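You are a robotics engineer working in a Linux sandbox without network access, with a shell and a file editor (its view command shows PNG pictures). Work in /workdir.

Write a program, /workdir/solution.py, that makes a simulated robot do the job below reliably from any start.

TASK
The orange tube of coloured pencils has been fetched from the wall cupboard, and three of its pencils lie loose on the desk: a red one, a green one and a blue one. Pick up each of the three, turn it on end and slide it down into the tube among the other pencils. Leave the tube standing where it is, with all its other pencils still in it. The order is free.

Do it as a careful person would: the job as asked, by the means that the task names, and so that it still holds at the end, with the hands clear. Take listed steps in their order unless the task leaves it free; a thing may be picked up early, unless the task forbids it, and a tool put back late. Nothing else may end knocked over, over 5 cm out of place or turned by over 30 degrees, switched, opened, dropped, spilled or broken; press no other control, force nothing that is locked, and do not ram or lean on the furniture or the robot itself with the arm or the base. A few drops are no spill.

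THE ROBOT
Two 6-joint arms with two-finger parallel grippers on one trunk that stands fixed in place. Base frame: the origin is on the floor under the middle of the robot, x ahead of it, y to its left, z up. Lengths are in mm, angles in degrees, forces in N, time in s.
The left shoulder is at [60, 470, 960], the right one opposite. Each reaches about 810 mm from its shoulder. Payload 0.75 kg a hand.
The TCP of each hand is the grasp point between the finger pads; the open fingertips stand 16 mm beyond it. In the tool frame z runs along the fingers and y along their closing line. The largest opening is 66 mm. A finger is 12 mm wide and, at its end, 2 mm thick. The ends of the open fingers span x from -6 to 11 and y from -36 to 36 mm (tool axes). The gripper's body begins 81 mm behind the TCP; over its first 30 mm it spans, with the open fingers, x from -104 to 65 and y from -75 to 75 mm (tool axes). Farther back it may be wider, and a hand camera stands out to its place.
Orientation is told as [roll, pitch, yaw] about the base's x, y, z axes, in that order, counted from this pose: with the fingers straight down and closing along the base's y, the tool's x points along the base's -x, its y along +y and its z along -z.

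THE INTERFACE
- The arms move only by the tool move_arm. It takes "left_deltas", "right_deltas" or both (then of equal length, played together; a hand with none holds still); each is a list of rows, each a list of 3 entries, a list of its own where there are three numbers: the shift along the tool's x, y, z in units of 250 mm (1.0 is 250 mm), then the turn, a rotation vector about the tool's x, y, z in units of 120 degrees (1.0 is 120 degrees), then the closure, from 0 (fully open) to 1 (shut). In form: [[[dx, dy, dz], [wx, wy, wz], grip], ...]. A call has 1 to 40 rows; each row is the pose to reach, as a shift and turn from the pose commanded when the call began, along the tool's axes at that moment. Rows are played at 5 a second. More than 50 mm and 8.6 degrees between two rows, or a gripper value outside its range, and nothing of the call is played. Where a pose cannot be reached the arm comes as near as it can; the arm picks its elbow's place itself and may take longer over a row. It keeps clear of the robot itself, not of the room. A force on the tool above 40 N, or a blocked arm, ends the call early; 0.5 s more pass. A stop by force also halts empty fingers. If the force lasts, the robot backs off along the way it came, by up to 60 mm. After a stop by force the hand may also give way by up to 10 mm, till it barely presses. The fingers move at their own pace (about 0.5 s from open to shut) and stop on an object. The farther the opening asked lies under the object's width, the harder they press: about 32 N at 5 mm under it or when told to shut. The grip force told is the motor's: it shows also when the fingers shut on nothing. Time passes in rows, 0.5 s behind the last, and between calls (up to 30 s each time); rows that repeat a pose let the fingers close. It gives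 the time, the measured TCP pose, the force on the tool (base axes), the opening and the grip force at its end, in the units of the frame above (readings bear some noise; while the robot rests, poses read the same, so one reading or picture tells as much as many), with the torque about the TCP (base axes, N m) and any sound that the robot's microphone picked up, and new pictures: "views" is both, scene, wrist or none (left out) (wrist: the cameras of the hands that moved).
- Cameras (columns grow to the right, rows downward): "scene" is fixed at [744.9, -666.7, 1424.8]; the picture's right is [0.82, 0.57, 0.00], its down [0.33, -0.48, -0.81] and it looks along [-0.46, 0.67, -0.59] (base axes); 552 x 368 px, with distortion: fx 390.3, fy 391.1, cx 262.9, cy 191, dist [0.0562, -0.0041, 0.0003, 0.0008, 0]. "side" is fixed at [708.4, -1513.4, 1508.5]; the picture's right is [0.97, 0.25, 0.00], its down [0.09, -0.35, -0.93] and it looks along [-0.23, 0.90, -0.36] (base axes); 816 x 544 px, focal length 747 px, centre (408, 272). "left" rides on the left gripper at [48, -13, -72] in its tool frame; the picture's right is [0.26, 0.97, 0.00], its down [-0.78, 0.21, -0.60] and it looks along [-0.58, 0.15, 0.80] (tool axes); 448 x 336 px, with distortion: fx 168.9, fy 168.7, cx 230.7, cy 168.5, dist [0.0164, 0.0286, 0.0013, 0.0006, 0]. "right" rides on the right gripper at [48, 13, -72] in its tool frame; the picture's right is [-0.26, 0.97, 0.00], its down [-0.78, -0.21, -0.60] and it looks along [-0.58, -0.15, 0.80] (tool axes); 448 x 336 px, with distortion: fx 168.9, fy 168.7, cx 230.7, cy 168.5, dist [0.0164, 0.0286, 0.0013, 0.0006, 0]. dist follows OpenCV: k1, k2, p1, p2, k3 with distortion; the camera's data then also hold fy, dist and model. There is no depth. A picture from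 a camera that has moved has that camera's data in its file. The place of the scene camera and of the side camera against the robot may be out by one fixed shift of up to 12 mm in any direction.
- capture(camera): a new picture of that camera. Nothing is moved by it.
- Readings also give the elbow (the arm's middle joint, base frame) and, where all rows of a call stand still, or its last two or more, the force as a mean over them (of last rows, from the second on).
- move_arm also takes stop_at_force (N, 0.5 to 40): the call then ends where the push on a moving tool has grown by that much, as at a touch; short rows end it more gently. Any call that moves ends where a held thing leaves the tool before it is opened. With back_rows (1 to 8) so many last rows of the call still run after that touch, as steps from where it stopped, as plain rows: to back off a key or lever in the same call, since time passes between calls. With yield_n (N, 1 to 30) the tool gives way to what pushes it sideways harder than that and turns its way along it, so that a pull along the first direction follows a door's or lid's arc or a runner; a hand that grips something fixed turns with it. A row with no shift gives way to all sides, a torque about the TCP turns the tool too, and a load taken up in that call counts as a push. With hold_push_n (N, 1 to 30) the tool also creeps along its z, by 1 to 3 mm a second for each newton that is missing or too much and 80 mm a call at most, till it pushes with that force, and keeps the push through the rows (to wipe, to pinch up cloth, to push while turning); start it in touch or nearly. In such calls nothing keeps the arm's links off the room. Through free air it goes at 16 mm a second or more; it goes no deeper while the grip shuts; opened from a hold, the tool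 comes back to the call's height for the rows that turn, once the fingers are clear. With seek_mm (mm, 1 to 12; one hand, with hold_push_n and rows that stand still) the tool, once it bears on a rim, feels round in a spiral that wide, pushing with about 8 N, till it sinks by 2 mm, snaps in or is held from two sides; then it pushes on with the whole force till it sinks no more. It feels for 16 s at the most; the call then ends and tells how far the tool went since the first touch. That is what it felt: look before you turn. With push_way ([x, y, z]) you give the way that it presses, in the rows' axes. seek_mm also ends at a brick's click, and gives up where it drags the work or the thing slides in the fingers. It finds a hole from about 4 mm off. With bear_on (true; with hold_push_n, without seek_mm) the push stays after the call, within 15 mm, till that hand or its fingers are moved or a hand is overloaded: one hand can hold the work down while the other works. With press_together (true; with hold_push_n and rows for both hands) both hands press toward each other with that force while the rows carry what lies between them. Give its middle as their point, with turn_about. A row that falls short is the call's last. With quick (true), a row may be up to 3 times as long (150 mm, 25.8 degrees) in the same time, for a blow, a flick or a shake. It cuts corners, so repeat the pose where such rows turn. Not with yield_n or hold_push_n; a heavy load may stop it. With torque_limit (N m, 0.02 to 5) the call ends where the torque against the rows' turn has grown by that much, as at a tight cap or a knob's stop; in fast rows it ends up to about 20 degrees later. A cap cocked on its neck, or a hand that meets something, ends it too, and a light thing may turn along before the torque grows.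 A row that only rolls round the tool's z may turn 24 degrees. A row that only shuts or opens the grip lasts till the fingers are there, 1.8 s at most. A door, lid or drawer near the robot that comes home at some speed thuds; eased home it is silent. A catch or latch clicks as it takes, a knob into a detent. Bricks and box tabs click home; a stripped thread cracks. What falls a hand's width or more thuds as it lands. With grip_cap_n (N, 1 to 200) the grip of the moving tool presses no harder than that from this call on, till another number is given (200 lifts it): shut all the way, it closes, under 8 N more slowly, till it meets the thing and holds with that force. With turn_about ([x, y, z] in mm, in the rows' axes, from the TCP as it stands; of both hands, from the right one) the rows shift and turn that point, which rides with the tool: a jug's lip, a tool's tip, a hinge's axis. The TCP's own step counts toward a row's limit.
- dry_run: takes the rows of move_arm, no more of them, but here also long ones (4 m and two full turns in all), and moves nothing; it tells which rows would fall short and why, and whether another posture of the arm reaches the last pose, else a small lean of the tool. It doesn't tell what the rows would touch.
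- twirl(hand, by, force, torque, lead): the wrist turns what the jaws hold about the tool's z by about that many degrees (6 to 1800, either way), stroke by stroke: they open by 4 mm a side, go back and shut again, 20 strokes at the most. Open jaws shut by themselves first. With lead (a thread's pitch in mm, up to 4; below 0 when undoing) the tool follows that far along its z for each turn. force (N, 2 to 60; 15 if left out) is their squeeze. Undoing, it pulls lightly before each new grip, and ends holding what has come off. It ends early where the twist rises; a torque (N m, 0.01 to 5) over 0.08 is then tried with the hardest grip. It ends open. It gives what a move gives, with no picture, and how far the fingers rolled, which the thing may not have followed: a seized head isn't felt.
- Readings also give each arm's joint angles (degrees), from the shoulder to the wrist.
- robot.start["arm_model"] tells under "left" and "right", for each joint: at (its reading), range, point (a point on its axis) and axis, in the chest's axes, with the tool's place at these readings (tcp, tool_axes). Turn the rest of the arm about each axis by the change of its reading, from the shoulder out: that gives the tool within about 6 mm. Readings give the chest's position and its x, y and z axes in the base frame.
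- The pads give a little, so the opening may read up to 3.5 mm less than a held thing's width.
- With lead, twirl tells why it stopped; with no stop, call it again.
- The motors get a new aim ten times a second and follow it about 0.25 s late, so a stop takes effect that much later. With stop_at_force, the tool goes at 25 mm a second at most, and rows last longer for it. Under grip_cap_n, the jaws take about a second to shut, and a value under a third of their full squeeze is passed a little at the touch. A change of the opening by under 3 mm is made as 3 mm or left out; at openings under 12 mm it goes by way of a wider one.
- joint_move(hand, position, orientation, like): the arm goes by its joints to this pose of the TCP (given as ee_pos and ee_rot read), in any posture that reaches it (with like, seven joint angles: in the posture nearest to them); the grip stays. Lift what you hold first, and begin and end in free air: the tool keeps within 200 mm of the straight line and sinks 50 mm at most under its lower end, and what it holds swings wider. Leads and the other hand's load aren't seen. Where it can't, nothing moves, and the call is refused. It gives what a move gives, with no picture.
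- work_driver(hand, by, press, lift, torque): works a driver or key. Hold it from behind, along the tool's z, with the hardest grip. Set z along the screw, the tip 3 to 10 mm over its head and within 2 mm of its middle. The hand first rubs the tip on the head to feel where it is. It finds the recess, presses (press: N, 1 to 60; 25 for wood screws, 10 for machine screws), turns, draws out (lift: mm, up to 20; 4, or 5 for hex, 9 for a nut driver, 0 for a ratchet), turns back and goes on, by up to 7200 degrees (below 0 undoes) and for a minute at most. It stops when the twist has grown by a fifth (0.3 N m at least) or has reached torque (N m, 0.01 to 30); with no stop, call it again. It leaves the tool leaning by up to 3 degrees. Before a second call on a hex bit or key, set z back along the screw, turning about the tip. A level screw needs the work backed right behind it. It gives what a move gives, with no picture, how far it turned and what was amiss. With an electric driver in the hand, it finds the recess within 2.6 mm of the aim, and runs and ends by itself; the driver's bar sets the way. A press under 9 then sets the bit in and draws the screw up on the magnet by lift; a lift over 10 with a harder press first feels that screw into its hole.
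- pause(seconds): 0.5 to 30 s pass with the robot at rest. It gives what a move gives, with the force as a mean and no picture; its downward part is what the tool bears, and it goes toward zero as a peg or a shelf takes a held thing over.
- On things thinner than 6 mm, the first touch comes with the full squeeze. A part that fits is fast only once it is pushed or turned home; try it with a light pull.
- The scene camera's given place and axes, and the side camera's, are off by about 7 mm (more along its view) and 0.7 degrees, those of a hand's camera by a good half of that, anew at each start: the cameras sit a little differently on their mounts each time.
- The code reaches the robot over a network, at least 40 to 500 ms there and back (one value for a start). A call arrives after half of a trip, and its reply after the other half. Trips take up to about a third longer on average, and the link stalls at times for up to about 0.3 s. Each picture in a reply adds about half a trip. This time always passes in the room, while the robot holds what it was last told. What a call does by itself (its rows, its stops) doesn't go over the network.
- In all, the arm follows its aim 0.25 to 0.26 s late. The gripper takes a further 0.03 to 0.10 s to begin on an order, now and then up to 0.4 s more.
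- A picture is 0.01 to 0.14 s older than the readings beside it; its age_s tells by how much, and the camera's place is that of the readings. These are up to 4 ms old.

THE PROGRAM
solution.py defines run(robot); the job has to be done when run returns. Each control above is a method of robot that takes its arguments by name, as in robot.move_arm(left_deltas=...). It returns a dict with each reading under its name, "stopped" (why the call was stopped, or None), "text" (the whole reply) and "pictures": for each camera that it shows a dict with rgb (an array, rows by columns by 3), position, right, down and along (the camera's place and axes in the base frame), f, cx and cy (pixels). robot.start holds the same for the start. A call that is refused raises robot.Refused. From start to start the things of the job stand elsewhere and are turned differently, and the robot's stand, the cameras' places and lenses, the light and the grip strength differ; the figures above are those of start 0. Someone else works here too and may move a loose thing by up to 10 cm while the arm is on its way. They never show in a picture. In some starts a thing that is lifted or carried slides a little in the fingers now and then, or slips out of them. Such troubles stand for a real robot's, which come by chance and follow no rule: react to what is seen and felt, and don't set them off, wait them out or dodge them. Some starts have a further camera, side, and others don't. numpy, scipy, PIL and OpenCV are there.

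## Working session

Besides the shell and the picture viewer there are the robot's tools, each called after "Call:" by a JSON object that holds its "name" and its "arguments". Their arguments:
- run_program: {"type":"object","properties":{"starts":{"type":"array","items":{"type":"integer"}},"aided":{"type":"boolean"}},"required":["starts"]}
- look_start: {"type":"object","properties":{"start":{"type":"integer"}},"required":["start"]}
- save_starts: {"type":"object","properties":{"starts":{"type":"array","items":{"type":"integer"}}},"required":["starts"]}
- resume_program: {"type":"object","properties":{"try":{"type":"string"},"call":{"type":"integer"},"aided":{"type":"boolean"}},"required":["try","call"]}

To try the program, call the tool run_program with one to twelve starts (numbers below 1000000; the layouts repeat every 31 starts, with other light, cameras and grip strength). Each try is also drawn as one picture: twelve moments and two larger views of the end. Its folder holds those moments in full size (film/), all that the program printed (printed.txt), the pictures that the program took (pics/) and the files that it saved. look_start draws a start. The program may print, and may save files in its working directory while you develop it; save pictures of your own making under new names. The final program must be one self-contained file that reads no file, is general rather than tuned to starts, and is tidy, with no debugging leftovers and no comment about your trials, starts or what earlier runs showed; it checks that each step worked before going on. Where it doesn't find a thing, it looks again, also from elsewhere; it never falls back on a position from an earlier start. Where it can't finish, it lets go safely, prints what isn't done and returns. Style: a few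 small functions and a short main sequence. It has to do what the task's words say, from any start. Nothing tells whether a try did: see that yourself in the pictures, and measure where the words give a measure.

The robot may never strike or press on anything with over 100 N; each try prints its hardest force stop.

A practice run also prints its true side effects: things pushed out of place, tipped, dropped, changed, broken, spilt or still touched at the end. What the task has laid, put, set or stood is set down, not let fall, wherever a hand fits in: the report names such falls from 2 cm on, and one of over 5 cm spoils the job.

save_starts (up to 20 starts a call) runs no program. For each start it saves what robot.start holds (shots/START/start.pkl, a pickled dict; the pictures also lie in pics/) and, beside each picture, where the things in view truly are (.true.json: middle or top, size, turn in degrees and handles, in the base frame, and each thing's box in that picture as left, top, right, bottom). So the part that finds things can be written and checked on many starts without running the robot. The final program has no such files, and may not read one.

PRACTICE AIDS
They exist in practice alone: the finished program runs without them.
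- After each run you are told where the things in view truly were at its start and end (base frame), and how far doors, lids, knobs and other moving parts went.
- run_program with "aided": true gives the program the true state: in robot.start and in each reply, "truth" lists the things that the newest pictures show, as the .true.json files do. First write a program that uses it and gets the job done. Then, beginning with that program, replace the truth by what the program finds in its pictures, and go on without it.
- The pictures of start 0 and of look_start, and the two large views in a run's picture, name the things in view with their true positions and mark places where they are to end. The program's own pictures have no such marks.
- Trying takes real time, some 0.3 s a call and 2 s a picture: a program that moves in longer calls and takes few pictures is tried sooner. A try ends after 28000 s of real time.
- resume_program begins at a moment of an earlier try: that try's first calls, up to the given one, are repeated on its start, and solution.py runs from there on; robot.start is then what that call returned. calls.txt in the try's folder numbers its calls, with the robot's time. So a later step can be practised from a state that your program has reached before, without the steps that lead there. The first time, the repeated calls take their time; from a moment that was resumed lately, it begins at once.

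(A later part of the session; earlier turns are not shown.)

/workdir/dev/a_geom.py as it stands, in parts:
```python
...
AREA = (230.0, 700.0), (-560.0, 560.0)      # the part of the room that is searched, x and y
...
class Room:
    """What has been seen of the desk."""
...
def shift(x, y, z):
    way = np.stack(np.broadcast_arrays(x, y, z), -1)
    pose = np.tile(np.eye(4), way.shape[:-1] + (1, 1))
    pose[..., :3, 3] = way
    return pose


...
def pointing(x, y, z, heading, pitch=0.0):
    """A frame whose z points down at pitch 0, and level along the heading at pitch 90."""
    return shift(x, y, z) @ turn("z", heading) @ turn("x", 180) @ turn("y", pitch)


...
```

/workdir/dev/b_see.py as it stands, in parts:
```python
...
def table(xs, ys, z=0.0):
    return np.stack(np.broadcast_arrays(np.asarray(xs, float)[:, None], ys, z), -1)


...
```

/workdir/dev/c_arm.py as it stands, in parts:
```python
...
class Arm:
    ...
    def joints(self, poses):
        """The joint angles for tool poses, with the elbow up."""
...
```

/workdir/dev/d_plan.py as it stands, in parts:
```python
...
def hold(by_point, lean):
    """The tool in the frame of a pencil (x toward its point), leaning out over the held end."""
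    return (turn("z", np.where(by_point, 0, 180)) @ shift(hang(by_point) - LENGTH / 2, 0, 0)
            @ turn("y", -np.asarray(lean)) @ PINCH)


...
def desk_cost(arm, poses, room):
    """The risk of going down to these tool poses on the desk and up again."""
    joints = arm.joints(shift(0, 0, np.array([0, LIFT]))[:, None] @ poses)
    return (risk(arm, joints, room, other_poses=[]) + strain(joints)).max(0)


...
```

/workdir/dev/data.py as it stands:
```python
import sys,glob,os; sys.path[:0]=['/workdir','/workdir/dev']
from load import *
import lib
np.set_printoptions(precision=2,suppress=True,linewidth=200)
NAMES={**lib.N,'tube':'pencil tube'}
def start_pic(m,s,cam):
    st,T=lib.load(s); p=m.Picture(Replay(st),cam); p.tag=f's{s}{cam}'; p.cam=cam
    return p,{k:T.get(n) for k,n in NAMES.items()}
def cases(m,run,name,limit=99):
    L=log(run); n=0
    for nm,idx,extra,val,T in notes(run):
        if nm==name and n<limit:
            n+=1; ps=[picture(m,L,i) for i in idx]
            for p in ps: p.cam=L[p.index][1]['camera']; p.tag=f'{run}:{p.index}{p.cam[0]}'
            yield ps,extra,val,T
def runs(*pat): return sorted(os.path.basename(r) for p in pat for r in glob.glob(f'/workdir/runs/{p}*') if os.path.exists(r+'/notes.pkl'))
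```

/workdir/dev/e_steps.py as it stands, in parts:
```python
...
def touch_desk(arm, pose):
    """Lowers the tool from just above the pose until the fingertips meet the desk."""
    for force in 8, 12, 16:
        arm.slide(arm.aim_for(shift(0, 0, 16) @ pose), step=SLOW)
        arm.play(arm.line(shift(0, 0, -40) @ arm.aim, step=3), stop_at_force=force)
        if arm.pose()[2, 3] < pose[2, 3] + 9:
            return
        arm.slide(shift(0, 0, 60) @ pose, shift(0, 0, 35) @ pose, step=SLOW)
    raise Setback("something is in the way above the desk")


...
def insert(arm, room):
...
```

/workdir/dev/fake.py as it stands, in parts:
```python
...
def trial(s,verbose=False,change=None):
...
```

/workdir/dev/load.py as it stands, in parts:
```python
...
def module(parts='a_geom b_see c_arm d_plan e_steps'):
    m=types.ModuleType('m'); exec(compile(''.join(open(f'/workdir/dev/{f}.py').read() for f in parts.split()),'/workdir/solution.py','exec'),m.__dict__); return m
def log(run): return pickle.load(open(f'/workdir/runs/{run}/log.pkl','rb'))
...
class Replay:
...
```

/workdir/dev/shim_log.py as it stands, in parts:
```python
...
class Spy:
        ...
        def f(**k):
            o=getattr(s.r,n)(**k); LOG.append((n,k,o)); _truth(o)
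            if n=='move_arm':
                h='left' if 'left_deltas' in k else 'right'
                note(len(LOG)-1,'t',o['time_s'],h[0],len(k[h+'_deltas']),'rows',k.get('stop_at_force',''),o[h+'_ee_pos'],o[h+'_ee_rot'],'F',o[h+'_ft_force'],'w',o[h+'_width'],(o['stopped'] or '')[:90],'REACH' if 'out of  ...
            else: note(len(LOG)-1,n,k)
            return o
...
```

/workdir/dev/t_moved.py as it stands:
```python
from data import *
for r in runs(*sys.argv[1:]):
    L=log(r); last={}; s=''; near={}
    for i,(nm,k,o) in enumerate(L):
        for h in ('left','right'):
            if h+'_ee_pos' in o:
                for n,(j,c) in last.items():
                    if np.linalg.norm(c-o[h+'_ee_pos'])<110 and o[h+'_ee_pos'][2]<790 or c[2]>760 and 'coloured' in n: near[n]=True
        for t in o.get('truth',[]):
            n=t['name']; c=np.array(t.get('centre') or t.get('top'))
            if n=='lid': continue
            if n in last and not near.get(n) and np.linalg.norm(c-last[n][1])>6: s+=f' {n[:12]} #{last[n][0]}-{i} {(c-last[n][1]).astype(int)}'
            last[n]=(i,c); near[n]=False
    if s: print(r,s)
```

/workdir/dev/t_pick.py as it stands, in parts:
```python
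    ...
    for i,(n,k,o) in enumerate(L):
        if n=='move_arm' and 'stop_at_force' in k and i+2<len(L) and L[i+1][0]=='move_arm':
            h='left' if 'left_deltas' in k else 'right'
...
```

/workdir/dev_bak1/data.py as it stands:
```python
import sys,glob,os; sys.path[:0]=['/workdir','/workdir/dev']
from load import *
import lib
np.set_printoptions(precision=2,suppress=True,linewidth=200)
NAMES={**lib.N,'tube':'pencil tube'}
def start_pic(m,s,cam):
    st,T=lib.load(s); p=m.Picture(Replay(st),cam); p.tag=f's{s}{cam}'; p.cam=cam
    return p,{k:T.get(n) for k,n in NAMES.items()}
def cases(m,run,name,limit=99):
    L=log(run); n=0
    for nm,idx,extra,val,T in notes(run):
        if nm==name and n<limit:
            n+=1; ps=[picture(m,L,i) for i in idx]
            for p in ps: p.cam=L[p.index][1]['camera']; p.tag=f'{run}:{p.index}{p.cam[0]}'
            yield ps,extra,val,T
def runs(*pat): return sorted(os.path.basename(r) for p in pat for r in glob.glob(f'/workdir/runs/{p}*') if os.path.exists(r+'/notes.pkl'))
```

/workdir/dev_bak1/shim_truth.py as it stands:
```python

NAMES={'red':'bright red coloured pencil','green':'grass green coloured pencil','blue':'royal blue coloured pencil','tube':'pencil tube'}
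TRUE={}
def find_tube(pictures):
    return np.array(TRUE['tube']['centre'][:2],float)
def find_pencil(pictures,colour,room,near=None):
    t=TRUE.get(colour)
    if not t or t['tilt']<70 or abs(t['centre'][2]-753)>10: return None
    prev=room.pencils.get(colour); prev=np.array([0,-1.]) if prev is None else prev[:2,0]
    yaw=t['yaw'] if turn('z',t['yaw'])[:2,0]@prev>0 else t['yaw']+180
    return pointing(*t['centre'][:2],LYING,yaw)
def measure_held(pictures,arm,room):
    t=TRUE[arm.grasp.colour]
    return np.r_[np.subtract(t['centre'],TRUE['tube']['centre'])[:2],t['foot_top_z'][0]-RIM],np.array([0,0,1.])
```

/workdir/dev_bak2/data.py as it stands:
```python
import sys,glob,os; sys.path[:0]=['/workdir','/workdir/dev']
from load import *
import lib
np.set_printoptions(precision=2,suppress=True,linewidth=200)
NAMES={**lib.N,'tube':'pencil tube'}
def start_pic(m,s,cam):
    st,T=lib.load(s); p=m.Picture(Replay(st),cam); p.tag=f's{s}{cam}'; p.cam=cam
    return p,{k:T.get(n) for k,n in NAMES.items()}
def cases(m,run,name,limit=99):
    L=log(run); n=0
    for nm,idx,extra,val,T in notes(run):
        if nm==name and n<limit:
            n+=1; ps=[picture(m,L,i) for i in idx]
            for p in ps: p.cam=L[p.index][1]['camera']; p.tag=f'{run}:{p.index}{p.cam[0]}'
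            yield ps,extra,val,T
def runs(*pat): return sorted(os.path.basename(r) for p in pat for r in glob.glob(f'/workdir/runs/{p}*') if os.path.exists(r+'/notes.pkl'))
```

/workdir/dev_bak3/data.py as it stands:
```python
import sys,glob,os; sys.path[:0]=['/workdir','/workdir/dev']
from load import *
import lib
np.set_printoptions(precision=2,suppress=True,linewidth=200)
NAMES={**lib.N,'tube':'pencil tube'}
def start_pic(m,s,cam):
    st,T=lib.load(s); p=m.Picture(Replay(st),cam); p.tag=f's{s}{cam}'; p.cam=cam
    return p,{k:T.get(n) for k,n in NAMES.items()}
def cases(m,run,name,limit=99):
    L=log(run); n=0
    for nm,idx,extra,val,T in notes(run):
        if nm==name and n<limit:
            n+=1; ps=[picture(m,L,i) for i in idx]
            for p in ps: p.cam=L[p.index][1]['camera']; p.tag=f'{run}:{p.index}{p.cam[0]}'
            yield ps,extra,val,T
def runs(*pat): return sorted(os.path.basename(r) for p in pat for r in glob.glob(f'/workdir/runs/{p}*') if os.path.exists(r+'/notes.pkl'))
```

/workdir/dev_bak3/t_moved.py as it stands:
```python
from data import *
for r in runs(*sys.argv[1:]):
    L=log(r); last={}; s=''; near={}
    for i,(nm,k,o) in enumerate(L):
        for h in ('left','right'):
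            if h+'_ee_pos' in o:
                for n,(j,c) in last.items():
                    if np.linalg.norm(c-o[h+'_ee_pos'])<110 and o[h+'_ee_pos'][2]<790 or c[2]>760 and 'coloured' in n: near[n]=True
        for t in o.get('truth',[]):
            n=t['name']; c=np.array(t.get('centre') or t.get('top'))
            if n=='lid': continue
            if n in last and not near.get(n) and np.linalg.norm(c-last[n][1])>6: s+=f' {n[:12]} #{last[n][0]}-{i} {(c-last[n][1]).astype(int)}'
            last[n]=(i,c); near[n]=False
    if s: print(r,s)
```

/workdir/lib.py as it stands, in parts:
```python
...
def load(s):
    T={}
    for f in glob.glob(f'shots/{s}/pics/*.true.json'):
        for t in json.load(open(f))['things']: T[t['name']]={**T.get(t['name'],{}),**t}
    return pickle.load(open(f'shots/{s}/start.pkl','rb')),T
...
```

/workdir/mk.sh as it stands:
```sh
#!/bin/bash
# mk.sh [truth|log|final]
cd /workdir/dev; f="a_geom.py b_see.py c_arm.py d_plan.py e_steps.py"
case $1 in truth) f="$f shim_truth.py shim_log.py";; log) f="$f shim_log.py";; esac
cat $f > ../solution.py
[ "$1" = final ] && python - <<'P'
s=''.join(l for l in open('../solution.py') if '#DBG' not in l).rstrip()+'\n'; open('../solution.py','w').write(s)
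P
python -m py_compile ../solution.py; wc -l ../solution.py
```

Call:
{"name": "run_program", "arguments": {"starts": [403,405,406,407,414,422,424,433], "aided": true}}

```text
start 403: the program ran to its end; ended at 339 s after 189 calls; force stops 0; side effects: none; picture: runs/021_start403/film.png
truly, at the start (base frame, mm): bright red coloured pencil middle [435.0, 215.0, 753.0], turned 90.0 degrees; pencil tube middle [532.0, -1.0, 833.0], turned 119.0 degrees; grass green coloured pencil middle [485.0, -154.0, 753.0], turned 90.0 degrees; royal blue coloured pencil middle [405.0, -285.0, 753.0], turned 90.0 degrees; lilac coloured pencil middle [521.0, 2.0, 841.0], turned 164.0 degrees; lemon yellow coloured pencil middle [526.0, 19.0, 839.0], turned 108.0 degrees; navy blue coloured pencil middle [526.0, 9.0, 839.0], turned 119.0 degrees; dark brown coloured pencil middle [522.0, -20.0, 841.0], turned -117.0 degrees; bright orange coloured pencil middle [534.0, 20.0, 840.0], turned 85.0 degrees; ochre coloured pencil middle [529.0, -12.0, 841.0], turned -106.0 degrees; mint coloured pencil middle [542.0, 5.0, 841.0], turned 29.0 degrees; magenta coloured pencil middle [538.0, -11.0, 840.0], turned -61.0 degrees; beige coloured pencil middle [548.0, 13.0, 841.0], turned 40.0 degrees; fan rotor middle [374.0, -522.0, 838.0], turned to -0.0 degrees (shut 0.0, open 360.0)
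truly, at the end (base frame, mm): bright red coloured pencil middle [534.0, -6.0, 841.0], turned -59.0 degrees; pencil tube middle [531.0, -1.0, 833.0], turned 121.0 degrees; grass green coloured pencil middle [522.0, -1.0, 841.0], turned -64.0 degrees; royal blue coloured pencil middle [533.0, 10.0, 841.0], turned 68.0 degrees; lid middle [370.0, 685.0, 1161.0], turned 0.0 degrees; fan rotor middle [374.0, -522.0, 838.0], turned to -0.0 degrees (shut 0.0, open 360.0); glue bottle middle [370.0, 685.0, 1108.0], turned 0.0 degrees; desk fan middle [377.0, -522.0, 809.0], turned -90.0 degrees; snack pouch middle [458.0, 687.0, 1128.0], turned 0.0 degrees; lamp head middle [710.0, 446.0, 1206.0], turned to 0.0 degrees (shut 0.0, open 60.0); lid middle [616.0, 505.0, 923.0], turned -90.0 degrees
truly, parts that move: fan rotor turns from 0 (shut) to 360 (open) degrees: -0 at the start, -0 to -0 on the way, -0 at the end; lamp head turns from 0 (shut) to 60 (open) degrees: 0 at the start, 0 to 0 on the way, 0 at the end; enter key slides from 0 (shut) to 3 (open) mm: -0 at the start, -0 to -0 on the way, -0 at the end; laptop lid turns from 0 (shut) to 114 (open) degrees: 114 at the start, 114 to 114 on the way, 114 at the end; laptop power button slides from 0 (shut) to 2 (open) mm: -0 at the start, -0 to -0 on the way, -0 at the end; left mouse button slides from 0 (shut) to 1 (open) mm: -0 at the start, -0 to -0 on the way, -0 at the end; fan button slides from 0 (shut) to 2 (open) mm: -0 at the start, -0 to -0 on the way, -0 at the end; phone stand plate turns from 0 (shut) to 50 (open) degrees: -0 at the start, -0 to -0 on the way, -0 at the end
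the tube is not where it was
the blue pencil does not lie as it seemed to
the tube is not where it was
the green pencil does not lie as it seemed to

start 405: the program ran to its end; ended at 284 s after 155 calls; force stops 0; side effects: none; picture: runs/021_start405/film.png
truly, at the start (base frame, mm): bright red coloured pencil middle [385.0, 215.0, 753.0], turned 90.0 degrees; pencil tube middle [332.0, 71.0, 833.0], turned -151.0 degrees; grass green coloured pencil middle [435.0, -154.0, 753.0], turned 90.0 degrees; royal blue coloured pencil middle [355.0, -285.0, 753.0], turned 90.0 degrees; bright orange coloured pencil middle [311.0, 73.0, 840.0], turned 176.0 degrees; beige coloured pencil middle [318.0, 87.0, 841.0], turned 131.0 degrees; lemon yellow coloured pencil middle [312.0, 64.0, 839.0], turned -162.0 degrees; dark green coloured pencil middle [321.0, 74.0, 840.0], turned 165.0 degrees; lilac coloured pencil middle [329.0, 60.0, 841.0], turned -105.0 degrees; teal coloured pencil middle [322.0, 52.0, 840.0], turned -117.0 degrees; mint coloured pencil middle [326.0, 81.0, 841.0], turned 120.0 degrees; navy blue coloured pencil middle [322.0, 65.0, 839.0], turned -150.0 degrees; lime green coloured pencil middle [325.0, 91.0, 840.0], turned 108.0 degrees; ochre coloured pencil middle [343.0, 68.0, 841.0], turned -15.0 degrees; dark purple coloured pencil middle [339.0, 51.0, 840.0], turned -72.0 degrees; sky blue coloured pencil middle [334.0, 92.0, 841.0], turned 86.0 degrees
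truly, at the end (base frame, mm): bright red coloured pencil middle [332.0, 62.0, 841.0], turned -135.0 degrees; pencil tube middle [332.0, 72.0, 833.0], turned -150.0 degrees; grass green coloured pencil middle [330.0, 69.0, 840.0], turned 103.0 degrees; royal blue coloured pencil middle [331.0, 77.0, 841.0], turned 82.0 degrees; beige coloured pencil middle [315.0, 83.0, 842.0], turned 131.0 degrees; sky blue coloured pencil middle [331.0, 84.0, 841.0], turned 85.0 degrees; dark red coloured pencil middle [339.0, 85.0, 839.0], turned 64.0 degrees; lid middle [320.0, 685.0, 1161.0], turned 0.0 degrees; mint coloured pencil middle [322.0, 80.0, 841.0], turned 120.0 degrees; lamp head middle [660.0, 446.0, 1206.0], turned to 0.0 degrees (shut 0.0, open 60.0); white coloured pencil middle [345.0, 80.0, 840.0], turned 41.0 degrees; grey coloured pencil middle [353.0, 79.0, 841.0], turned 20.0 degrees; glue bottle middle [320.0, 685.0, 1108.0], turned 0.0 degrees; fan rotor middle [324.0, -522.0, 838.0], turned to -0.0 degrees (shut 0.0, open 360.0); black coloured pencil middle [354.0, 70.0, 840.0], turned -4.0 degrees; dark brown coloured pencil middle [351.0, 62.0, 841.0], turned -27.0 degrees
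truly, parts that move: lamp head turns from 0 (shut) to 60 (open) degrees: 0 at the start, 0 to 0 on the way, 0 at the end; fan rotor turns from 0 (shut) to 360 (open) degrees: -0 at the start, -0 to -0 on the way, -0 at the end; enter key slides from 0 (shut) to 3 (open) mm: -0 at the start, -0 to -0 on the way, -0 at the end; desk drawer slides from 0 (shut) to 320 (open) mm: 0 at the start, 0 to 0 on the way, 0 at the end; laptop lid turns from 0 (shut) to 114 (open) degrees: 114 at the start, 114 to 114 on the way, 114 at the end; laptop power button slides from 0 (shut) to 2 (open) mm: -0 at the start, -0 to -0 on the way, -0 at the end; left mouse button slides from 0 (shut) to 1 (open) mm: -0 at the start, -0 to -0 on the way, -0 at the end
the tube is not where it was
the blue pencil does not lie as it seemed to

start 406: the program ran to its end; ended at 370 s after 219 calls; force stops 0; side effects: none; picture: runs/021_start406/film.png
truly, at the start (base frame, mm): bright red coloured pencil middle [435.0, 215.0, 753.0], turned 90.0 degrees; pencil tube middle [527.0, 175.0, 833.0], turned 64.0 degrees; grass green coloured pencil middle [485.0, -154.0, 753.0], turned 90.0 degrees; royal blue coloured pencil middle [405.0, -285.0, 753.0], turned 90.0 degrees; dark brown coloured pencil middle [506.0, 172.0, 841.0], turned -172.0 degrees; light pink coloured pencil middle [507.0, 180.0, 839.0], turned 165.0 degrees; black coloured pencil middle [509.0, 164.0, 840.0], turned -150.0 degrees; dark purple coloured pencil middle [510.0, 188.0, 840.0], turned 143.0 degrees; grey coloured pencil middle [514.0, 158.0, 841.0], turned -127.0 degrees; ochre coloured pencil middle [516.0, 171.0, 841.0], turned -161.0 degrees; peach coloured pencil middle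 [516.0, 180.0, 840.0], turned 154.0 degrees; white coloured pencil middle [522.0, 154.0, 840.0], turned -105.0 degrees; magenta coloured pencil middle [522.0, 164.0, 840.0], turned -116.0 degrees; lilac coloured pencil middle [523.0, 186.0, 841.0], turned 109.0 degrees; teal coloured pencil middle [524.0, 196.0, 840.0], turned 98.0 degrees; dark red coloured pencil middle [530.0, 154.0, 839.0], turned -82.0 degrees
truly, at the end (base frame, mm): bright red coloured pencil middle [529.0, 180.0, 841.0], turned -116.0 degrees; pencil tube middle [527.0, 175.0, 833.0], turned 64.0 degrees; grass green coloured pencil middle [526.0, 160.0, 841.0], turned -54.0 degrees; royal blue coloured pencil middle [526.0, 173.0, 841.0], turned -58.0 degrees; lid middle [370.0, 685.0, 1161.0], turned 0.0 degrees; glue bottle middle [370.0, 685.0, 1108.0], turned 0.0 degrees; fan rotor middle [374.0, -522.0, 838.0], turned to -0.0 degrees (shut 0.0, open 360.0); dark purple coloured pencil middle [510.0, 188.0, 840.0], turned 143.0 degrees; light pink coloured pencil middle [507.0, 180.0, 839.0], turned 165.0 degrees; dark brown coloured pencil middle [506.0, 172.0, 841.0], turned -172.0 degrees; teal coloured pencil middle [524.0, 196.0, 840.0], turned 98.0 degrees; peach coloured pencil middle [516.0, 180.0, 840.0], turned 154.0 degrees; lilac coloured pencil middle [523.0, 186.0, 841.0], turned 109.0 degrees; desk fan middle [377.0, -522.0, 809.0], turned -90.0 degrees; magenta coloured pencil middle [519.0, 162.0, 840.0], turned -118.0 degrees; navy blue coloured pencil middle [533.0, 187.0, 839.0], turned 64.0 degrees
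truly, parts that move: fan rotor turns from 0 (shut) to 360 (open) degrees: -0 at the start, -0 to -0 on the way, -0 at the end; lamp head turns from 0 (shut) to 60 (open) degrees: 0 at the start, 0 to 0 on the way, 0 at the end; fan button slides from 0 (shut) to 2 (open) mm: -0 at the start, -0 to -0 on the way, -0 at the end; left mouse button slides from 0 (shut) to 1 (open) mm: -0 at the start, -0 to -0 on the way, -0 at the end; phone stand plate turns from 0 (shut) to 50 (open) degrees: -0 at the start, -0 to -0 on the way, -0 at the end; laptop power button slides from 0 (shut) to 2 (open) mm: -0 at the start, -0 to -0 on the way, -0 at the end
the left arm was stopped on its way
the red pencil has slipped out of the fingers
the red pencil does not lie as it seemed to
the blue pencil does not lie as it seemed to

start 407: the program ran to its end; ended at 367 s after 217 calls; force stops 0; side effects: none; picture: runs/021_start407/film.png
truly, at the start (base frame, mm): bright red coloured pencil middle [435.0, 215.0, 753.0], turned 90.0 degrees; pencil tube middle [359.0, 208.0, 833.0], turned 172.0 degrees; grass green coloured pencil middle [485.0, -154.0, 753.0], turned 90.0 degrees; royal blue coloured pencil middle [405.0, -285.0, 753.0], turned 90.0 degrees; teal coloured pencil middle [340.0, 199.0, 840.0], turned -155.0 degrees; dark purple coloured pencil middle [352.0, 188.0, 840.0], turned -110.0 degrees; lilac coloured pencil middle [350.0, 201.0, 841.0], turned -143.0 degrees; peach coloured pencil middle [357.0, 196.0, 840.0], turned -98.0 degrees; ochre coloured pencil middle [366.0, 198.0, 841.0], turned -53.0 degrees; dark brown coloured pencil middle [368.0, 189.0, 841.0], turned -65.0 degrees; light pink coloured pencil middle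 [360.0, 187.0, 839.0], turned -87.0 degrees; lemon yellow coloured pencil middle [339.0, 215.0, 839.0], turned 160.0 degrees; navy blue coloured pencil middle [347.0, 210.0, 839.0], turned 172.0 degrees; bright orange coloured pencil middle [343.0, 222.0, 840.0], turned 138.0 degrees; dark green coloured pencil middle [352.0, 217.0, 840.0], turned 127.0 degrees; mint coloured pencil middle [361.0, 220.0, 841.0], turned 82.0 degrees
truly, at the end (base frame, mm): bright red coloured pencil middle [353.0, 210.0, 841.0], turned -125.0 degrees; pencil tube middle [359.0, 208.0, 833.0], turned 172.0 degrees; grass green coloured pencil middle [356.0, 199.0, 840.0], turned -93.0 degrees; royal blue coloured pencil middle [362.0, 207.0, 840.0], turned -71.0 degrees; sky blue coloured pencil middle [367.0, 227.0, 841.0], turned 47.0 degrees; mint coloured pencil middle [361.0, 220.0, 841.0], turned 82.0 degrees; light brown coloured pencil middle [371.0, 221.0, 839.0], turned 37.0 degrees; teal coloured pencil middle [339.0, 199.0, 840.0], turned -155.0 degrees; magenta coloured pencil middle [370.0, 213.0, 840.0], turned -8.0 degrees; dark red coloured pencil middle [378.0, 217.0, 839.0], turned 25.0 degrees; peach coloured pencil middle [348.0, 195.0, 840.0], turned -108.0 degrees; ochre coloured pencil middle [367.0, 196.0, 842.0], turned -53.0 degrees; white coloured pencil middle [380.0, 209.0, 840.0], turned 3.0 degrees; grey coloured pencil middle [380.0, 201.0, 841.0], turned -19.0 degrees; dark purple coloured pencil middle [352.0, 187.0, 840.0], turned -109.0 degrees; dark brown coloured pencil middle [368.0, 188.0, 841.0], turned -65.0 degrees
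truly, parts that move: enter key slides from 0 (shut) to 3 (open) mm: -0 at the start, -0 to -0 on the way, -0 at the end; fan rotor turns from 0 (shut) to 360 (open) degrees: -0 at the start, -0 to -0 on the way, -0 at the end; laptop power button slides from 0 (shut) to 2 (open) mm: -0 at the start, -0 to -0 on the way, -0 at the end; left mouse button slides from 0 (shut) to 1 (open) mm: -0 at the start, -0 to -0 on the way, -0 at the end; lamp head turns from 0 (shut) to 60 (open) degrees: 0 at the start, 0 to 0 on the way, 0 at the end; laptop lid turns from 0 (shut) to 114 (open) degrees: 114 at the start, 114 to 114 on the way, 114 at the end
the red pencil is not where it was
the red pencil is not where it was
the red pencil is not seen over the tube
the tube is not where it was

start 414: the program ran to its end; ended at 276 s after 159 calls; force stops 0; side effects: none; picture: runs/021_start414/film.png
truly, at the start (base frame, mm): bright red coloured pencil middle [435.0, 165.0, 753.0], turned 90.0 degrees; pencil tube middle [424.0, 24.0, 833.0], turned 134.0 degrees; grass green coloured pencil middle [485.0, -204.0, 753.0], turned 90.0 degrees; royal blue coloured pencil middle [405.0, -335.0, 753.0], turned 90.0 degrees; teal coloured pencil middle [403.0, 28.0, 840.0], turned 168.0 degrees; lemon yellow coloured pencil middle [413.0, 42.0, 839.0], turned 123.0 degrees; lilac coloured pencil middle [412.0, 24.0, 841.0], turned 179.0 degrees; dark purple coloured pencil middle [406.0, 13.0, 840.0], turned -147.0 degrees; bright orange coloured pencil middle [420.0, 45.0, 840.0], turned 100.0 degrees; navy blue coloured pencil middle [416.0, 32.0, 839.0], turned 134.0 degrees; dark green coloured pencil middle [424.0, 36.0, 840.0], turned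 89.0 degrees; peach coloured pencil middle [416.0, 16.0, 840.0], turned -136.0 degrees; beige coloured pencil middle [436.0, 41.0, 841.0], turned 55.0 degrees; mint coloured pencil middle [432.0, 32.0, 841.0], turned 44.0 degrees; magenta coloured pencil middle [432.0, 16.0, 840.0], turned -46.0 degrees; light brown coloured pencil middle [436.0, 24.0, 839.0], turned -1.0 degrees
truly, at the end (base frame, mm): bright red coloured pencil middle [427.0, 23.0, 841.0], turned -81.0 degrees; pencil tube middle [424.0, 24.0, 833.0], turned 134.0 degrees; grass green coloured pencil middle [422.0, 29.0, 841.0], turned 76.0 degrees; royal blue coloured pencil middle [424.0, 11.0, 841.0], turned 79.0 degrees; glue bottle middle [370.0, 635.0, 1108.0], turned 0.0 degrees; snack pouch middle [458.0, 637.0, 1128.0], turned 0.0 degrees; lid middle [616.0, 455.0, 923.0], turned -90.0 degrees; lamp head middle [710.0, 396.0, 1206.0], turned to 0.0 degrees (shut 0.0, open 60.0); fan rotor middle [374.0, -572.0, 838.0], turned to -0.0 degrees (shut 0.0, open 360.0); tissue packet middle [425.0, 725.0, 1199.0], turned -115.0 degrees
truly, parts that move: lamp head turns from 0 (shut) to 60 (open) degrees: 0 at the start, 0 to 0 on the way, 0 at the end; fan rotor turns from 0 (shut) to 360 (open) degrees: -0 at the start, -0 to -0 on the way, -0 at the end; left mouse button slides from 0 (shut) to 1 (open) mm: -0 at the start, -0 to -0 on the way, -0 at the end; laptop lid turns from 0 (shut) to 114 (open) degrees: 114 at the start, 114 to 114 on the way, 114 at the end; enter key slides from 0 (shut) to 3 (open) mm: -0 at the start, -0 to -0 on the way, -0 at the end; desk drawer slides from 0 (shut) to 320 (open) mm: 0 at the start, 0 to 0 on the way, 0 at the end; space key slides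 from 0 (shut) to 3 (open) mm: -0 at the start, -0 to -0 on the way, -0 at the end; phone stand plate turns from 0 (shut) to 50 (open) degrees: -0 at the start, -0 to -0 on the way, -0 at the end
the tube is not where it was
the red pencil does not lie as it seemed to

start 422: the program ran to its end; ended at 346 s after 202 calls; force stops 0; side effects: none; picture: runs/021_start422/film.png
truly, at the start (base frame, mm): bright red coloured pencil middle [385.0, 265.0, 753.0], turned 90.0 degrees; pencil tube middle [459.0, 151.0, 833.0], turned -120.0 degrees; grass green coloured pencil middle [435.0, -104.0, 753.0], turned 90.0 degrees; royal blue coloured pencil middle [355.0, -235.0, 753.0], turned 90.0 degrees; bright orange coloured pencil middle [440.0, 141.0, 840.0], turned -153.0 degrees; beige coloured pencil middle [439.0, 158.0, 841.0], turned 162.0 degrees; dark green coloured pencil middle [448.0, 148.0, 840.0], turned -165.0 degrees; mint coloured pencil middle [449.0, 157.0, 841.0], turned 150.0 degrees; navy blue coloured pencil middle [453.0, 141.0, 839.0], turned -120.0 degrees; sky blue coloured pencil middle [450.0, 170.0, 841.0], turned 117.0 degrees; light brown coloured pencil middle [456.0, 162.0, 839.0], turned 105.0 degrees; ochre coloured pencil middle [470.0, 154.0, 841.0], turned 15.0 degrees; white coloured pencil middle [466.0, 171.0, 840.0], turned 72.0 degrees; dark purple coloured pencil middle [475.0, 137.0, 840.0], turned -41.0 degrees; light pink coloured pencil middle [479.0, 144.0, 839.0], turned -18.0 degrees; black coloured pencil middle [478.0, 160.0, 840.0], turned 27.0 degrees
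truly, at the end (base frame, mm): bright red coloured pencil middle [462.0, 158.0, 841.0], turned -136.0 degrees; pencil tube middle [459.0, 150.0, 833.0], turned -120.0 degrees; grass green coloured pencil middle [450.0, 139.0, 841.0], turned -101.0 degrees; royal blue coloured pencil middle [458.0, 153.0, 841.0], turned 176.0 degrees; fan rotor middle [324.0, -472.0, 838.0], turned to -0.0 degrees (shut 0.0, open 360.0); sky blue coloured pencil middle [449.0, 170.0, 841.0], turned 116.0 degrees; beige coloured pencil middle [439.0, 157.0, 841.0], turned 161.0 degrees; mint coloured pencil middle [450.0, 160.0, 841.0], turned 150.0 degrees; white coloured pencil middle [463.0, 172.0, 840.0], turned 70.0 degrees; dark green coloured pencil middle [447.0, 153.0, 840.0], turned -166.0 degrees; desk fan middle [327.0, -472.0, 809.0], turned -90.0 degrees; bright orange coloured pencil middle [451.0, 146.0, 840.0], turned -153.0 degrees; ochre coloured pencil middle [472.0, 156.0, 842.0], turned 11.0 degrees; navy blue coloured pencil middle [464.0, 147.0, 839.0], turned -128.0 degrees; black coloured pencil middle [479.0, 159.0, 840.0], turned 12.0 degrees; teal coloured pencil middle [460.0, 129.0, 840.0], turned -86.0 degrees
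truly, parts that move: fan rotor turns from 0 (shut) to 360 (open) degrees: -0 at the start, -0 to -0 on the way, -0 at the end; left mouse button slides from 0 (shut) to 1 (open) mm: -0 at the start, -0 to -0 on the way, -0 at the end; laptop lid turns from 0 (shut) to 114 (open) degrees: 114 at the start, 114 to 114 on the way, 114 at the end
the blue pencil is not where it was

start 424: the program ran to its end; ended at 363 s after 169 calls; force stops 0; side effects: none; picture: runs/021_start424/film.png
truly, at the start (base frame, mm): bright red coloured pencil middle [435.0, 165.0, 753.0], turned 90.0 degrees; pencil tube middle [390.0, -65.0, 833.0], turned 0.0 degrees; grass green coloured pencil middle [485.0, -204.0, 753.0], turned 90.0 degrees; royal blue coloured pencil middle [405.0, -335.0, 753.0], turned 90.0 degrees; dark brown coloured pencil middle [378.0, -47.0, 841.0], turned 124.0 degrees; grey coloured pencil middle [369.0, -61.0, 841.0], turned 169.0 degrees; black coloured pencil middle [372.0, -53.0, 840.0], turned 146.0 degrees; light pink coloured pencil middle [386.0, -44.0, 839.0], turned 101.0 degrees; ochre coloured pencil middle [382.0, -57.0, 841.0], turned 135.0 degrees; white coloured pencil middle [369.0, -69.0, 840.0], turned -169.0 degrees; dark purple coloured pencil middle [394.0, -44.0, 840.0], turned 79.0 degrees; magenta coloured pencil middle [378.0, -65.0, 840.0], turned -180.0 degrees; peach coloured pencil middle [390.0, -53.0, 840.0], turned 90.0 degrees; dark red coloured pencil middle [372.0, -77.0, 839.0], turned -146.0 degrees; lilac coloured pencil middle [398.0, -57.0, 841.0], turned 45.0 degrees; light brown coloured pencil middle [382.0, -73.0, 839.0], turned -135.0 degrees
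truly, at the end (base frame, mm): bright red coloured pencil middle [391.0, -66.0, 841.0], turned -108.0 degrees; pencil tube middle [390.0, -65.0, 833.0], turned 0.0 degrees; grass green coloured pencil middle [394.0, -76.0, 840.0], turned 104.0 degrees; royal blue coloured pencil middle [399.0, -50.0, 841.0], turned 53.0 degrees; glue bottle middle [370.0, 635.0, 1108.0], turned 0.0 degrees; snack pouch middle [458.0, 637.0, 1128.0], turned 0.0 degrees; white coloured pencil middle [371.0, -71.0, 840.0], turned -155.0 degrees; grey coloured pencil middle [374.0, -64.0, 842.0], turned 170.0 degrees; light pink coloured pencil middle [385.0, -44.0, 839.0], turned 101.0 degrees; fan rotor middle [374.0, -572.0, 838.0], turned to -0.0 degrees (shut 0.0, open 360.0); lamp head middle [710.0, 396.0, 1206.0], turned to 0.0 degrees (shut 0.0, open 60.0); lid middle [616.0, 455.0, 923.0], turned -90.0 degrees; desk fan middle [377.0, -572.0, 809.0], turned -90.0 degrees
truly, parts that move: fan rotor turns from 0 (shut) to 360 (open) degrees: -0 at the start, -0 to -0 on the way, -0 at the end; lamp head turns from 0 (shut) to 60 (open) degrees: 0 at the start, 0 to 0 on the way, 0 at the end; left mouse button slides from 0 (shut) to 1 (open) mm: -0 at the start, -0 to -0 on the way, -0 at the end; laptop power button slides from 0 (shut) to 2 (open) mm: -0 at the start, -0 to -0 on the way, -0 at the end; phone stand plate turns from 0 (shut) to 50 (open) degrees: -0 at the start, -0 to -0 on the way, -0 at the end; laptop lid turns from 0 (shut) to 114 (open) degrees: 114 at the start, 114 to 114 on the way, 114 at the end; fan button slides from 0 (shut) to 2 (open) mm: -0 at the start, -0 to -0 on the way, -0 at the end; enter key slides from 0 (shut) to 3 (open) mm: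 -0 at the start, -0 to -0 on the way, -0 at the end
the blue pencil does not lie as it seemed to
the red pencil is not where it was

start 433: the program ran to its end; ended at 318 s after 194 calls; force stops 0; side effects: none; picture: runs/021_start433/film.png
truly, at the start (base frame, mm): bright red coloured pencil middle [435.0, 265.0, 753.0], turned 90.0 degrees; pencil tube middle [498.0, 255.0, 833.0], turned 139.0 degrees; grass green coloured pencil middle [485.0, -104.0, 753.0], turned 90.0 degrees; royal blue coloured pencil middle [405.0, -235.0, 753.0], turned 90.0 degrees; lilac coloured pencil middle [486.0, 254.0, 841.0], turned -176.0 degrees; light brown coloured pencil middle [510.0, 256.0, 839.0], turned 4.0 degrees
truly, at the end (base frame, mm): bright red coloured pencil middle [495.0, 248.0, 841.0], turned -64.0 degrees; pencil tube middle [498.0, 255.0, 833.0], turned 139.0 degrees; grass green coloured pencil middle [503.0, 260.0, 840.0], turned -70.0 degrees; royal blue coloured pencil middle [502.0, 267.0, 841.0], turned -94.0 degrees; fan rotor middle [374.0, -472.0, 838.0], turned to -0.0 degrees (shut 0.0, open 360.0); desk fan middle [377.0, -472.0, 809.0], turned -90.0 degrees; lid middle [370.0, 735.0, 1161.0], turned 0.0 degrees; glue bottle middle [370.0, 735.0, 1108.0], turned 0.0 degrees
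truly, parts that move: fan rotor turns from 0 (shut) to 360 (open) degrees: -0 at the start, -0 to -0 on the way, -0 at the end; enter key slides from 0 (shut) to 3 (open) mm: -0 at the start, -0 to -0 on the way, -0 at the end; lamp head turns from 0 (shut) to 60 (open) degrees: 0 at the start, 0 to 0 on the way, 0 at the end; desk drawer slides from 0 (shut) to 320 (open) mm: 0 at the start, 0 to 0 on the way, 0 at the end; space key slides from 0 (shut) to 3 (open) mm: -0 at the start, -0 to -0 on the way, -0 at the end; laptop lid turns from 0 (shut) to 114 (open) degrees: 114 at the start, 114 to 114 on the way, 114 at the end; laptop power button slides from 0 (shut) to 2 (open) mm: -0 at the start, -0 to -0 on the way, -0 at the end; left mouse button slides from 0 (shut) to 1 (open) mm: -0 at the start, -0 to -0 on the way, -0 at the end
the green pencil does not lie as it seemed to
```

```bash
cd /workdir && ./mk.sh final && cmp solution.py final_v1.py; cat dev/t_cover.py
```

```text
885 ../solution.py
from data import *
import cv2
from mont import mont
m=module(); st,T=lib.load(0); ims=[]
P=m.table(np.arange(*m.AREA[0],3.),np.arange(*m.AREA[1],3.),750)
for x,y,z,roll,pitch in m.LOOKOUTS:
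    im=np.zeros(P.shape,np.uint8)
    for k,side in enumerate(('left','right')):
        a=m.Arm(Replay(st),side); p=m.Picture(Replay(st),side); G=m.shift(x,y*a.sign,z)@m.turn('x',-roll*a.sign)@m.turn('y',180-pitch)@m.turn('z',15*a.sign); D=G@m.inv(a.pose())
        p.position=m.place(D,[p.position])[0]; p.axes=p.axes@D[:3,:3].T; im[...,k+1]=np.isfinite(p.read(P)[...,0])*200
    print(a.joints(G).round()); im[abs(P[...,0]-595)<1.6]=255; im[abs(P[...,0]-285)<1.6]=255; ims.append(im[::-1,::-1].copy())
mont(ims,'/workdir/v/a.png',3,1.0)
```

```bash
cd /workdir && cat dev/shim_truth.py | head -40; cat > dev/t_rand.py <<'E'
import sys; sys.path.insert(0,'/workdir/dev'); sys.path.insert(0,'/workdir')
import numpy as np, io, contextlib, fake, collections, warnings; warnings.simplefilter('ignore')
from scipy.spatial.distance import cdist
for k in map(int,sys.argv[1:]):
    r=np.random.default_rng(k); info={}
    def change(f,M):
        o=f.pen['red'][:2,3]-[435,215]; what=r.choice(['red','green','blue','tube']); ax=np.linspace([-87,0,0],[87,0,0],20)
        for _ in range(500):
            a=r.uniform(0,6.28); d=r.uniform(50,100)*np.array([np.cos(a),np.sin(a)]); pen=dict(f.pen); t=np.array(f.tube['centre'][:2]); yaw=r.uniform(-30,30)
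            if what=='tube': t=t+d
            else: pen[what]=M['shift'](*d,0)@pen[what]@M['turn']('z',yaw)
            P=[M['place'](p,ax)[:,:2] for p in pen.values()]; A=np.vstack(P)-o
            if A[:,0].min()>345 and A[:,0].max()<585 and A[:,1].min()>-440 and 355<t[0]-o[0]<565 and np.linalg.norm(A+o-t,axis=1).min()>45 and min(cdist(P[i],P[i-1]).min() for i in range(3))>20: break
        f.pen=pen; f.tube['centre']=[*t,833]; info.update(s=f'{what} {d.round()} yaw {yaw:.0f} tube {t.round()}'+('' if what=='tube' else f' at {pen[what][:2,3].round()}'))
    with contextlib.redirect_stdout(io.StringIO()) as out: M=fake.trial(k%31,change=change)
    L=out.getvalue().splitlines()[:-1]
    print(k,'ok' if not any('Not done' in l for l in L) else 'FAIL',*([info['s'],dict(collections.Counter(l[:26] for l in L))] if L else []))
E
seq 0 159 | OMP_NUM_THREADS=1 timeout 570 xargs -P 2 -n 4 python dev/t_rand.py > /tmp/rand.txt 2>&1; wc -l /tmp/rand.txt; grep -v "ok$" /tmp/rand.txt | cut -c1-230
```

```text
TRUE={}
def locate_tube(pictures,room):
    for p in pictures: p.likeness=0
    room.tube=np.array(TRUE['tube']['centre'][:2],float); return True
def find_pencil(pictures,colour,near=None):
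    P=FAKE.pen[colour]
    return P if abs(P[2,3]-753)<10 else None
def centre_on_tube(p): return p
def find_gap(*a): return np.zeros(3)
def measure_held(pictures,colour,h):
    P=FAKE.pen[colour]; t=np.array(TRUE['tube']['centre'][:2],float)
    return P[:3,3]+87.5*P[:3,0]-np.r_[t,RIM],-P[:3,0]
def sight_held(v,c): pass
160 /tmp/rand.txt
34 FAIL red [ 43. -45.] yaw 9 tube [527. 175.] at [478. 170.] {'no pencil is in sight and ': 17, 'Not done: the red pencil h': 1}
116 FAIL red [ 70. -69.] yaw 27 tube [376. -70.] at [505.  96.] {'no pencil is in sight and ': 18, 'Not done: the red pencil h': 1}
```

```bash
cd /workdir && python dev/t_moved.py 019 021 | cut -c1-200; cat > dev/t_why.py <<'E'
from data import *
from scipy import ndimage
m=module(); st,T=lib.load(23); arms=m.Arm(Replay(st),'left'),m.Arm(Replay(st),'right'); arms[0].other,arms[1].other=arms[::-1]
room=m.Room(); room.tube=np.array([376.,-70])
P=m.table(np.arange(*m.AREA[0],5.),np.arange(*m.AREA[1],5.),750)-[0,-50,0]; w=(P[...,0]>335)&(P[...,0]<595)&(P[...,1]>-445)
room.bare,room.clear=[5*(ndimage.distance_transform_edt(w)-ndimage.distance_transform_edt(~w)) for w in (w,np.logical_or.accumulate(w[::-1])[::-1])]
for hd in -63,-117:
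  pen=m.pointing(505,96,753.5,hd)
  for a in arms[:1]:
    for bp in False,True:
        for lean in (0,20,38,48):
            p=pen@m.hold(bp,lean); print(hd,a.side,bp,lean,m.desk_cost(a,[p],room).round(1),a.joints(p).round(),a.joints(m.shift(0,0,200)@p).round())
E
python dev/t_why.py; cat > dev/t_slip.py <<'E'
from data import *
for r in runs(*sys.argv[1:]):
    L=log(r); T={}; pend=None
    for i,(n,k,o) in enumerate(L):
        if n=='move_arm' and o['stopped'] and 'stop_at_force' not in k: pend=dict(T); j=i
        for t in o.get('truth',[]):
            if t['name'] in NAMES.values(): T[t['name']]=t
        if pend and i==j+8:
            for c in T:
                d=np.subtract(T[c]['centre'],pend[c]['centre'])
                if abs(d).max()>2: print(r,j,c[:11],d,T[c]['yaw']-pend[c]['yaw'])
            pend=None
E
python dev/t_slip.py 012 013 014 015 019 021
```

```text
019_start155  royal blue c #13-14 [-11  10  -1] royal blue c #29-30 [ -6  -1 185] bright red c #70-71 [  3   3 186] grass green  #111-112 [ -2  -2 179] grass green  #131-132 [  6  -4 179]
019_start157  bright red c #15-16 [ -3   2 185] royal blue c #56-57 [-6  2 -1] royal blue c #72-73 [ -2  -5 188] grass green  #113-114 [ -1  -3 185]
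019_start159  bright red c #13-14 [ -3   0 183] royal blue c #54-55 [  1   1 181] royal blue c #74-75 [ -1   0 178] grass green  #115-116 [  1   1 183] grass green  #135-136 [ -4   1 173]
019_start163  bright red c #15-16 [  0  -3 188] royal blue c #55-56 [ -1  -4 187] royal blue c #90-91 [ -6  -4 181] grass green  #131-132 [ -4 -13  -1] grass green  #147-148 [  0  -2 180] grass green 
019_start164  royal blue c #15-16 [ -2   0 188] bright red c #56-57 [ -7   2 187] grass green  #158-159 [ -9   2 189] grass green  #180-181 [ -2  -1 190]
019_start169  bright red c #13-14 [ -6   0 187] royal blue c #53-54 [  2   4 185] grass green  #94-95 [ -4  -1 185] grass green  #114-115 [ -1   0 186]
019_start171  bright red c #13-14 [ -4   0 187] royal blue c #54-55 [  4   3 183] grass green  #97-98 [ -2  -4 180] grass green  #117-118 [  2   0 179]
019_start176  royal blue c #13-14 [  0   0 185] bright red c #54-55 [  6  -3 182] grass green  #95-96 [ -1  -3 181] grass green  #115-116 [ -4   0 185]
019_start178  royal blue c #13-14 [ 9 90  0] bright red c #28-29 [ -3   2 183] royal blue c #69-70 [  0  -4 164] royal blue c #89-90 [ -2  -3 187] grass green  #130-131 [  0  -2 180] grass green  #166
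019_start179  bright red c #13-14 [  4   3 186] royal blue c #54-55 [  4   1 184] grass green  #95-96 [  0  -2 180] grass green  #115-116 [  2   1 183]
019_start182  bright red c #13-14 [ -4   0 183] royal blue c #55-56 [ -3  -2 183] grass green  #97-98 [ -7   0 185] grass green  #119-120 [-11  21  -1] grass green  #137-138 [ -1   2 185]
019_start185  bright red c #13-14 [ -4   1 189] grass green  #54-55 [  1  -4 176] grass green  #74-75 [ -5   1 181] royal blue c #115-116 [  0  -6 185] royal blue c #135-136 [ -2   0 178]
021_start403  bright red c #15-16 [ -1   4 185] royal blue c #77-78 [ -2  -2 187] grass green  #136-137 [  0  -2 179] grass green  #156-157 [  2  -3 183]
021_start405  bright red c #13-14 [  5   3 185] royal blue c #72-73 [ -2  -1 188] grass green  #122-123 [ -2  -3 184]
021_start406  bright red c #13-14 [-14  88  -1] bright red c #39-40 [  7   0 184] royal blue c #98-99 [  0  -1 187] royal blue c #118-119 [  2   1 175] grass green  #166-167 [  3   0 179] grass green 
021_start407  bright red c #32-33 [ -2   1 183] royal blue c #91-92 [  2   1 180] royal blue c #116-117 [ -1   2 178] grass green  #164-165 [  2   2 182] grass green  #184-185 [ -3   3 175]
021_start414  grass green  #15-16 [ -2   0 182] novelty eras #18-20 [  0   0 -18] novelty eras #20-64 [ 0  0 18] bright red c #76-77 [  1   0 184] royal blue c #126-127 [ -2   0 185]
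021_start422  bright red c #18-19 [  0   5 186] royal blue c #78-79 [  0   1 181] royal blue c #100-101 [ -4   7 186] grass green  #149-150 [ -9   0 183] grass green  #169-170 [  3   6 175]
021_start424  grass green  #13-14 [  2   2 182] royal blue c #72-73 [ -1  -3 187] bright red c #135-136 [  4  -2 184]
021_start433  bright red c #13-14 [ -3   0 186] grass green  #72-73 [  2  -1 176] grass green  #94-95 [ -5   3 183] royal blue c #141-142 [  0  -1 184] royal blue c #161-162 [ -6   2 179]
-63 left False 0 [0.4] [-37.  59.  61.  -0.  60.  26.] [-37.  47.  44.  -0.  89.  26.]
-63 left False 20 [0.1] [-33.  51.  81. -19.  32.  44.] [-33.  33.  70. -11.  61.  34.]
-63 left False 38 [0.3] [-29.  49.  94. -80.  20. 107.] [-29.  26.  87. -33.  39.  54.]
-63 left False 48 [0.] [ -27.   51.   99. -113.   28.  141.] [-27.  24.  95. -56.  32.  77.]
-63 left True 0 [inf] [ -42.   90.    0.   -0.   90. -159.] [ -42.   72.    0.   -0.  108. -159.]
-63 left True 20 [inf] [ -44.   91.    0.    7.  108. -160.] [ -44.   74.    0.    8.  124. -157.]
-63 left True 38 [inf] [ -45.   93.    0.   13.  123. -159.] [ -45.   78.    0.   16.  138. -154.]
-63 left True 48 [inf] [ -46.   95.    0.   17.  131. -157.] [ -46.   80.    0.   22.  145. -150.]
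-117 left False 0 [inf] [-34.  70.  40.  -0.  71.  83.] [-34.  70.   0.  -0. 110.  83.]
-117 left False 20 [inf] [-27.  70.  42. -21.  70.  98.] [-27.  62.  19. -20.  99.  87.]
-117 left False 38 [inf] [-21.  75.  39. -39.  75. 110.] [-21.  62.  25. -38.  96.  93.]
-117 left False 48 [inf] [-18.  79.  36. -48.  80. 114.] [-18.  63.  27. -48.  96.  96.]
-117 left True 0 [inf] [ -44.   78.   24.   -0.   78. -107.] [ -44.   71.    0.   -0.  109. -107.]
-117 left True 20 [inf] [ -51.   91.    0.   18.   97. -113.] [ -51.   73.    0.   20.  114. -106.]
-117 left True 38 [inf] [ -55.   94.    0.   34.  104. -115.] [ -55.   76.    0.   38.  118. -104.]
-117 left True 48 [inf] [ -57.   96.    0.   42.  108. -116.] [ -57.   78.    0.   48.  120. -102.]
013_start4 14 bright red  [-1.  9. -1.] -133.0
013_start4 30 bright red  [ 2. 10. -1.] 44.0
013_start4 160 grass green [  1. -20.  -1.] 15.0
013_start8 173 royal blue  [ 3. 11.  0.] -165.0
014_start105 96 grass green [-9. -9. -1.] 188.0
014_start94 57 royal blue  [-1.  4. -1.] 59.0
015_start111 106 bright red  [3. 1. 0.] -2.0
015_start111 304 bright red  [  30. -171.  285.] -169.0
015_start111 348 royal blue  [-1.  3.  0.] -2.0
015_start111 366 royal blue  [ 56. 329. 285.] -14.0
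015_start118 73 royal blue  [-4.  4.  0.] 4.0
015_start118 132 grass green [ -1. -17.   0.] -182.0
015_start137 105 grass green [-23. -29.   0.] -96.0
015_start137 122 grass green [ -2. -12.  -1.] -113.0
015_start137 139 grass green [-5. 11. -1.] -2.0
015_start144 14 bright red  [-6. -1.  0.] 0.0
015_start144 31 bright red  [-9. 19.  0.] -89.0
015_start144 47 bright red  [-5. -3.  0.] 0.0
015_start144 63 bright red  [ -15. -195.  285.] -139.0
015_start99 65 royal blue  [-23.  29.   0.] -176.0
019_start155 14 royal blue  [-11.  10.  -1.] 18.0
019_start157 57 royal blue  [-6.  2. -1.] -39.0
019_start163 132 grass green [ -4. -13.  -1.] 87.0
019_start178 14 royal blue  [ 9. 90.  0.] 0.0
019_start178 151 grass green [ 0.  4. -1.] -255.0
019_start182 120 grass green [-11.  21.  -1.] -83.0
021_start406 14 bright red  [-14.  88.  -1.] -160.0
```

```bash
cd /workdir && sed -e "s/r.choice(\['red','green','blue','tube'\])/r.choice(['red','green','blue'])/" -e "s/d=r.uniform(50,100)\*np.array(\[np.cos(a),np.sin(a)\])/d=r.normal(0,[15,25])+[0,r.choice([0,0,0,80,-80])]/" -e "s/yaw=r.uniform(-30,30)/yaw=r.uniform(-180,180)/" dev/t_rand.py > dev/t_rand2.py; seq 0 247 | OMP_NUM_THREADS=1 timeout 575 xargs -P 2 -n 4 python dev/t_rand2.py > /tmp/rand2.txt 2>&1; wc -l /tmp/rand2.txt; grep -v "ok$" /tmp/rand2.txt | cut -c1-200; grep -h -A12 "stopped in row.*left the\|REACH" runs/019_start182/trace.txt runs/019_start163/trace.txt runs/021_start406/trace.txt | grep "find_pencil.*<" | cut -c1-120
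```

```text
248 /tmp/rand2.txt
84 FAIL green [-36. 106.] yaw 85 tube [369. -28.] at [449. -98.] {'no pencil is in sight and ': 19, 'Not done: the green pencil': 1}
87 FAIL green [ 7. 39.] yaw -26 tube [502.  45.] at [492. -65.] {'no pencil is in sight and ': 19, 'Not done: the green pencil': 1}
163 FAIL green [32. 22.] yaw 139 tube [514. 223.] at [ 517. -132.] {'no pencil is in sight and ': 18, 'Not done: the green pencil': 1}
178 FAIL green [ 1. 78.] yaw -80 tube [376. -70.] at [ 486. -126.] {'no pencil is in sight and ': 19, 'Not done: the green pencil': 1}
238 FAIL green [15. 29.] yaw 125 tube [390. -65.] at [ 500. -175.] {'no pencil is in sight and ': 19, 'Not done: the green pencil': 1}
    find_pencil green <[ 447.6 -219.5  753.5] hd -89>   cpu 0.08 TRUE [446.0, -228.0, 753.0] 90
    find_pencil green <[ 489.1 -154.6  753.5] hd -88>   cpu 0.07 TRUE [481.0, -166.0, 753.0] 90
    find_pencil red <[405.7 307.  753.5] hd -83>   cpu 0.10 TRUE [417.0, 303.0, 753.0] 90
    find_pencil green <[ 471.9 -177.5  753.5] hd -91>   cpu 0.06 TRUE [485.0, -154.0, 753.0] 90
    find_pencil blue <[ 390.5 -283.5  753.5] hd -90>   cpu 0.06 TRUE [405.0, -285.0, 753.0] 90
```

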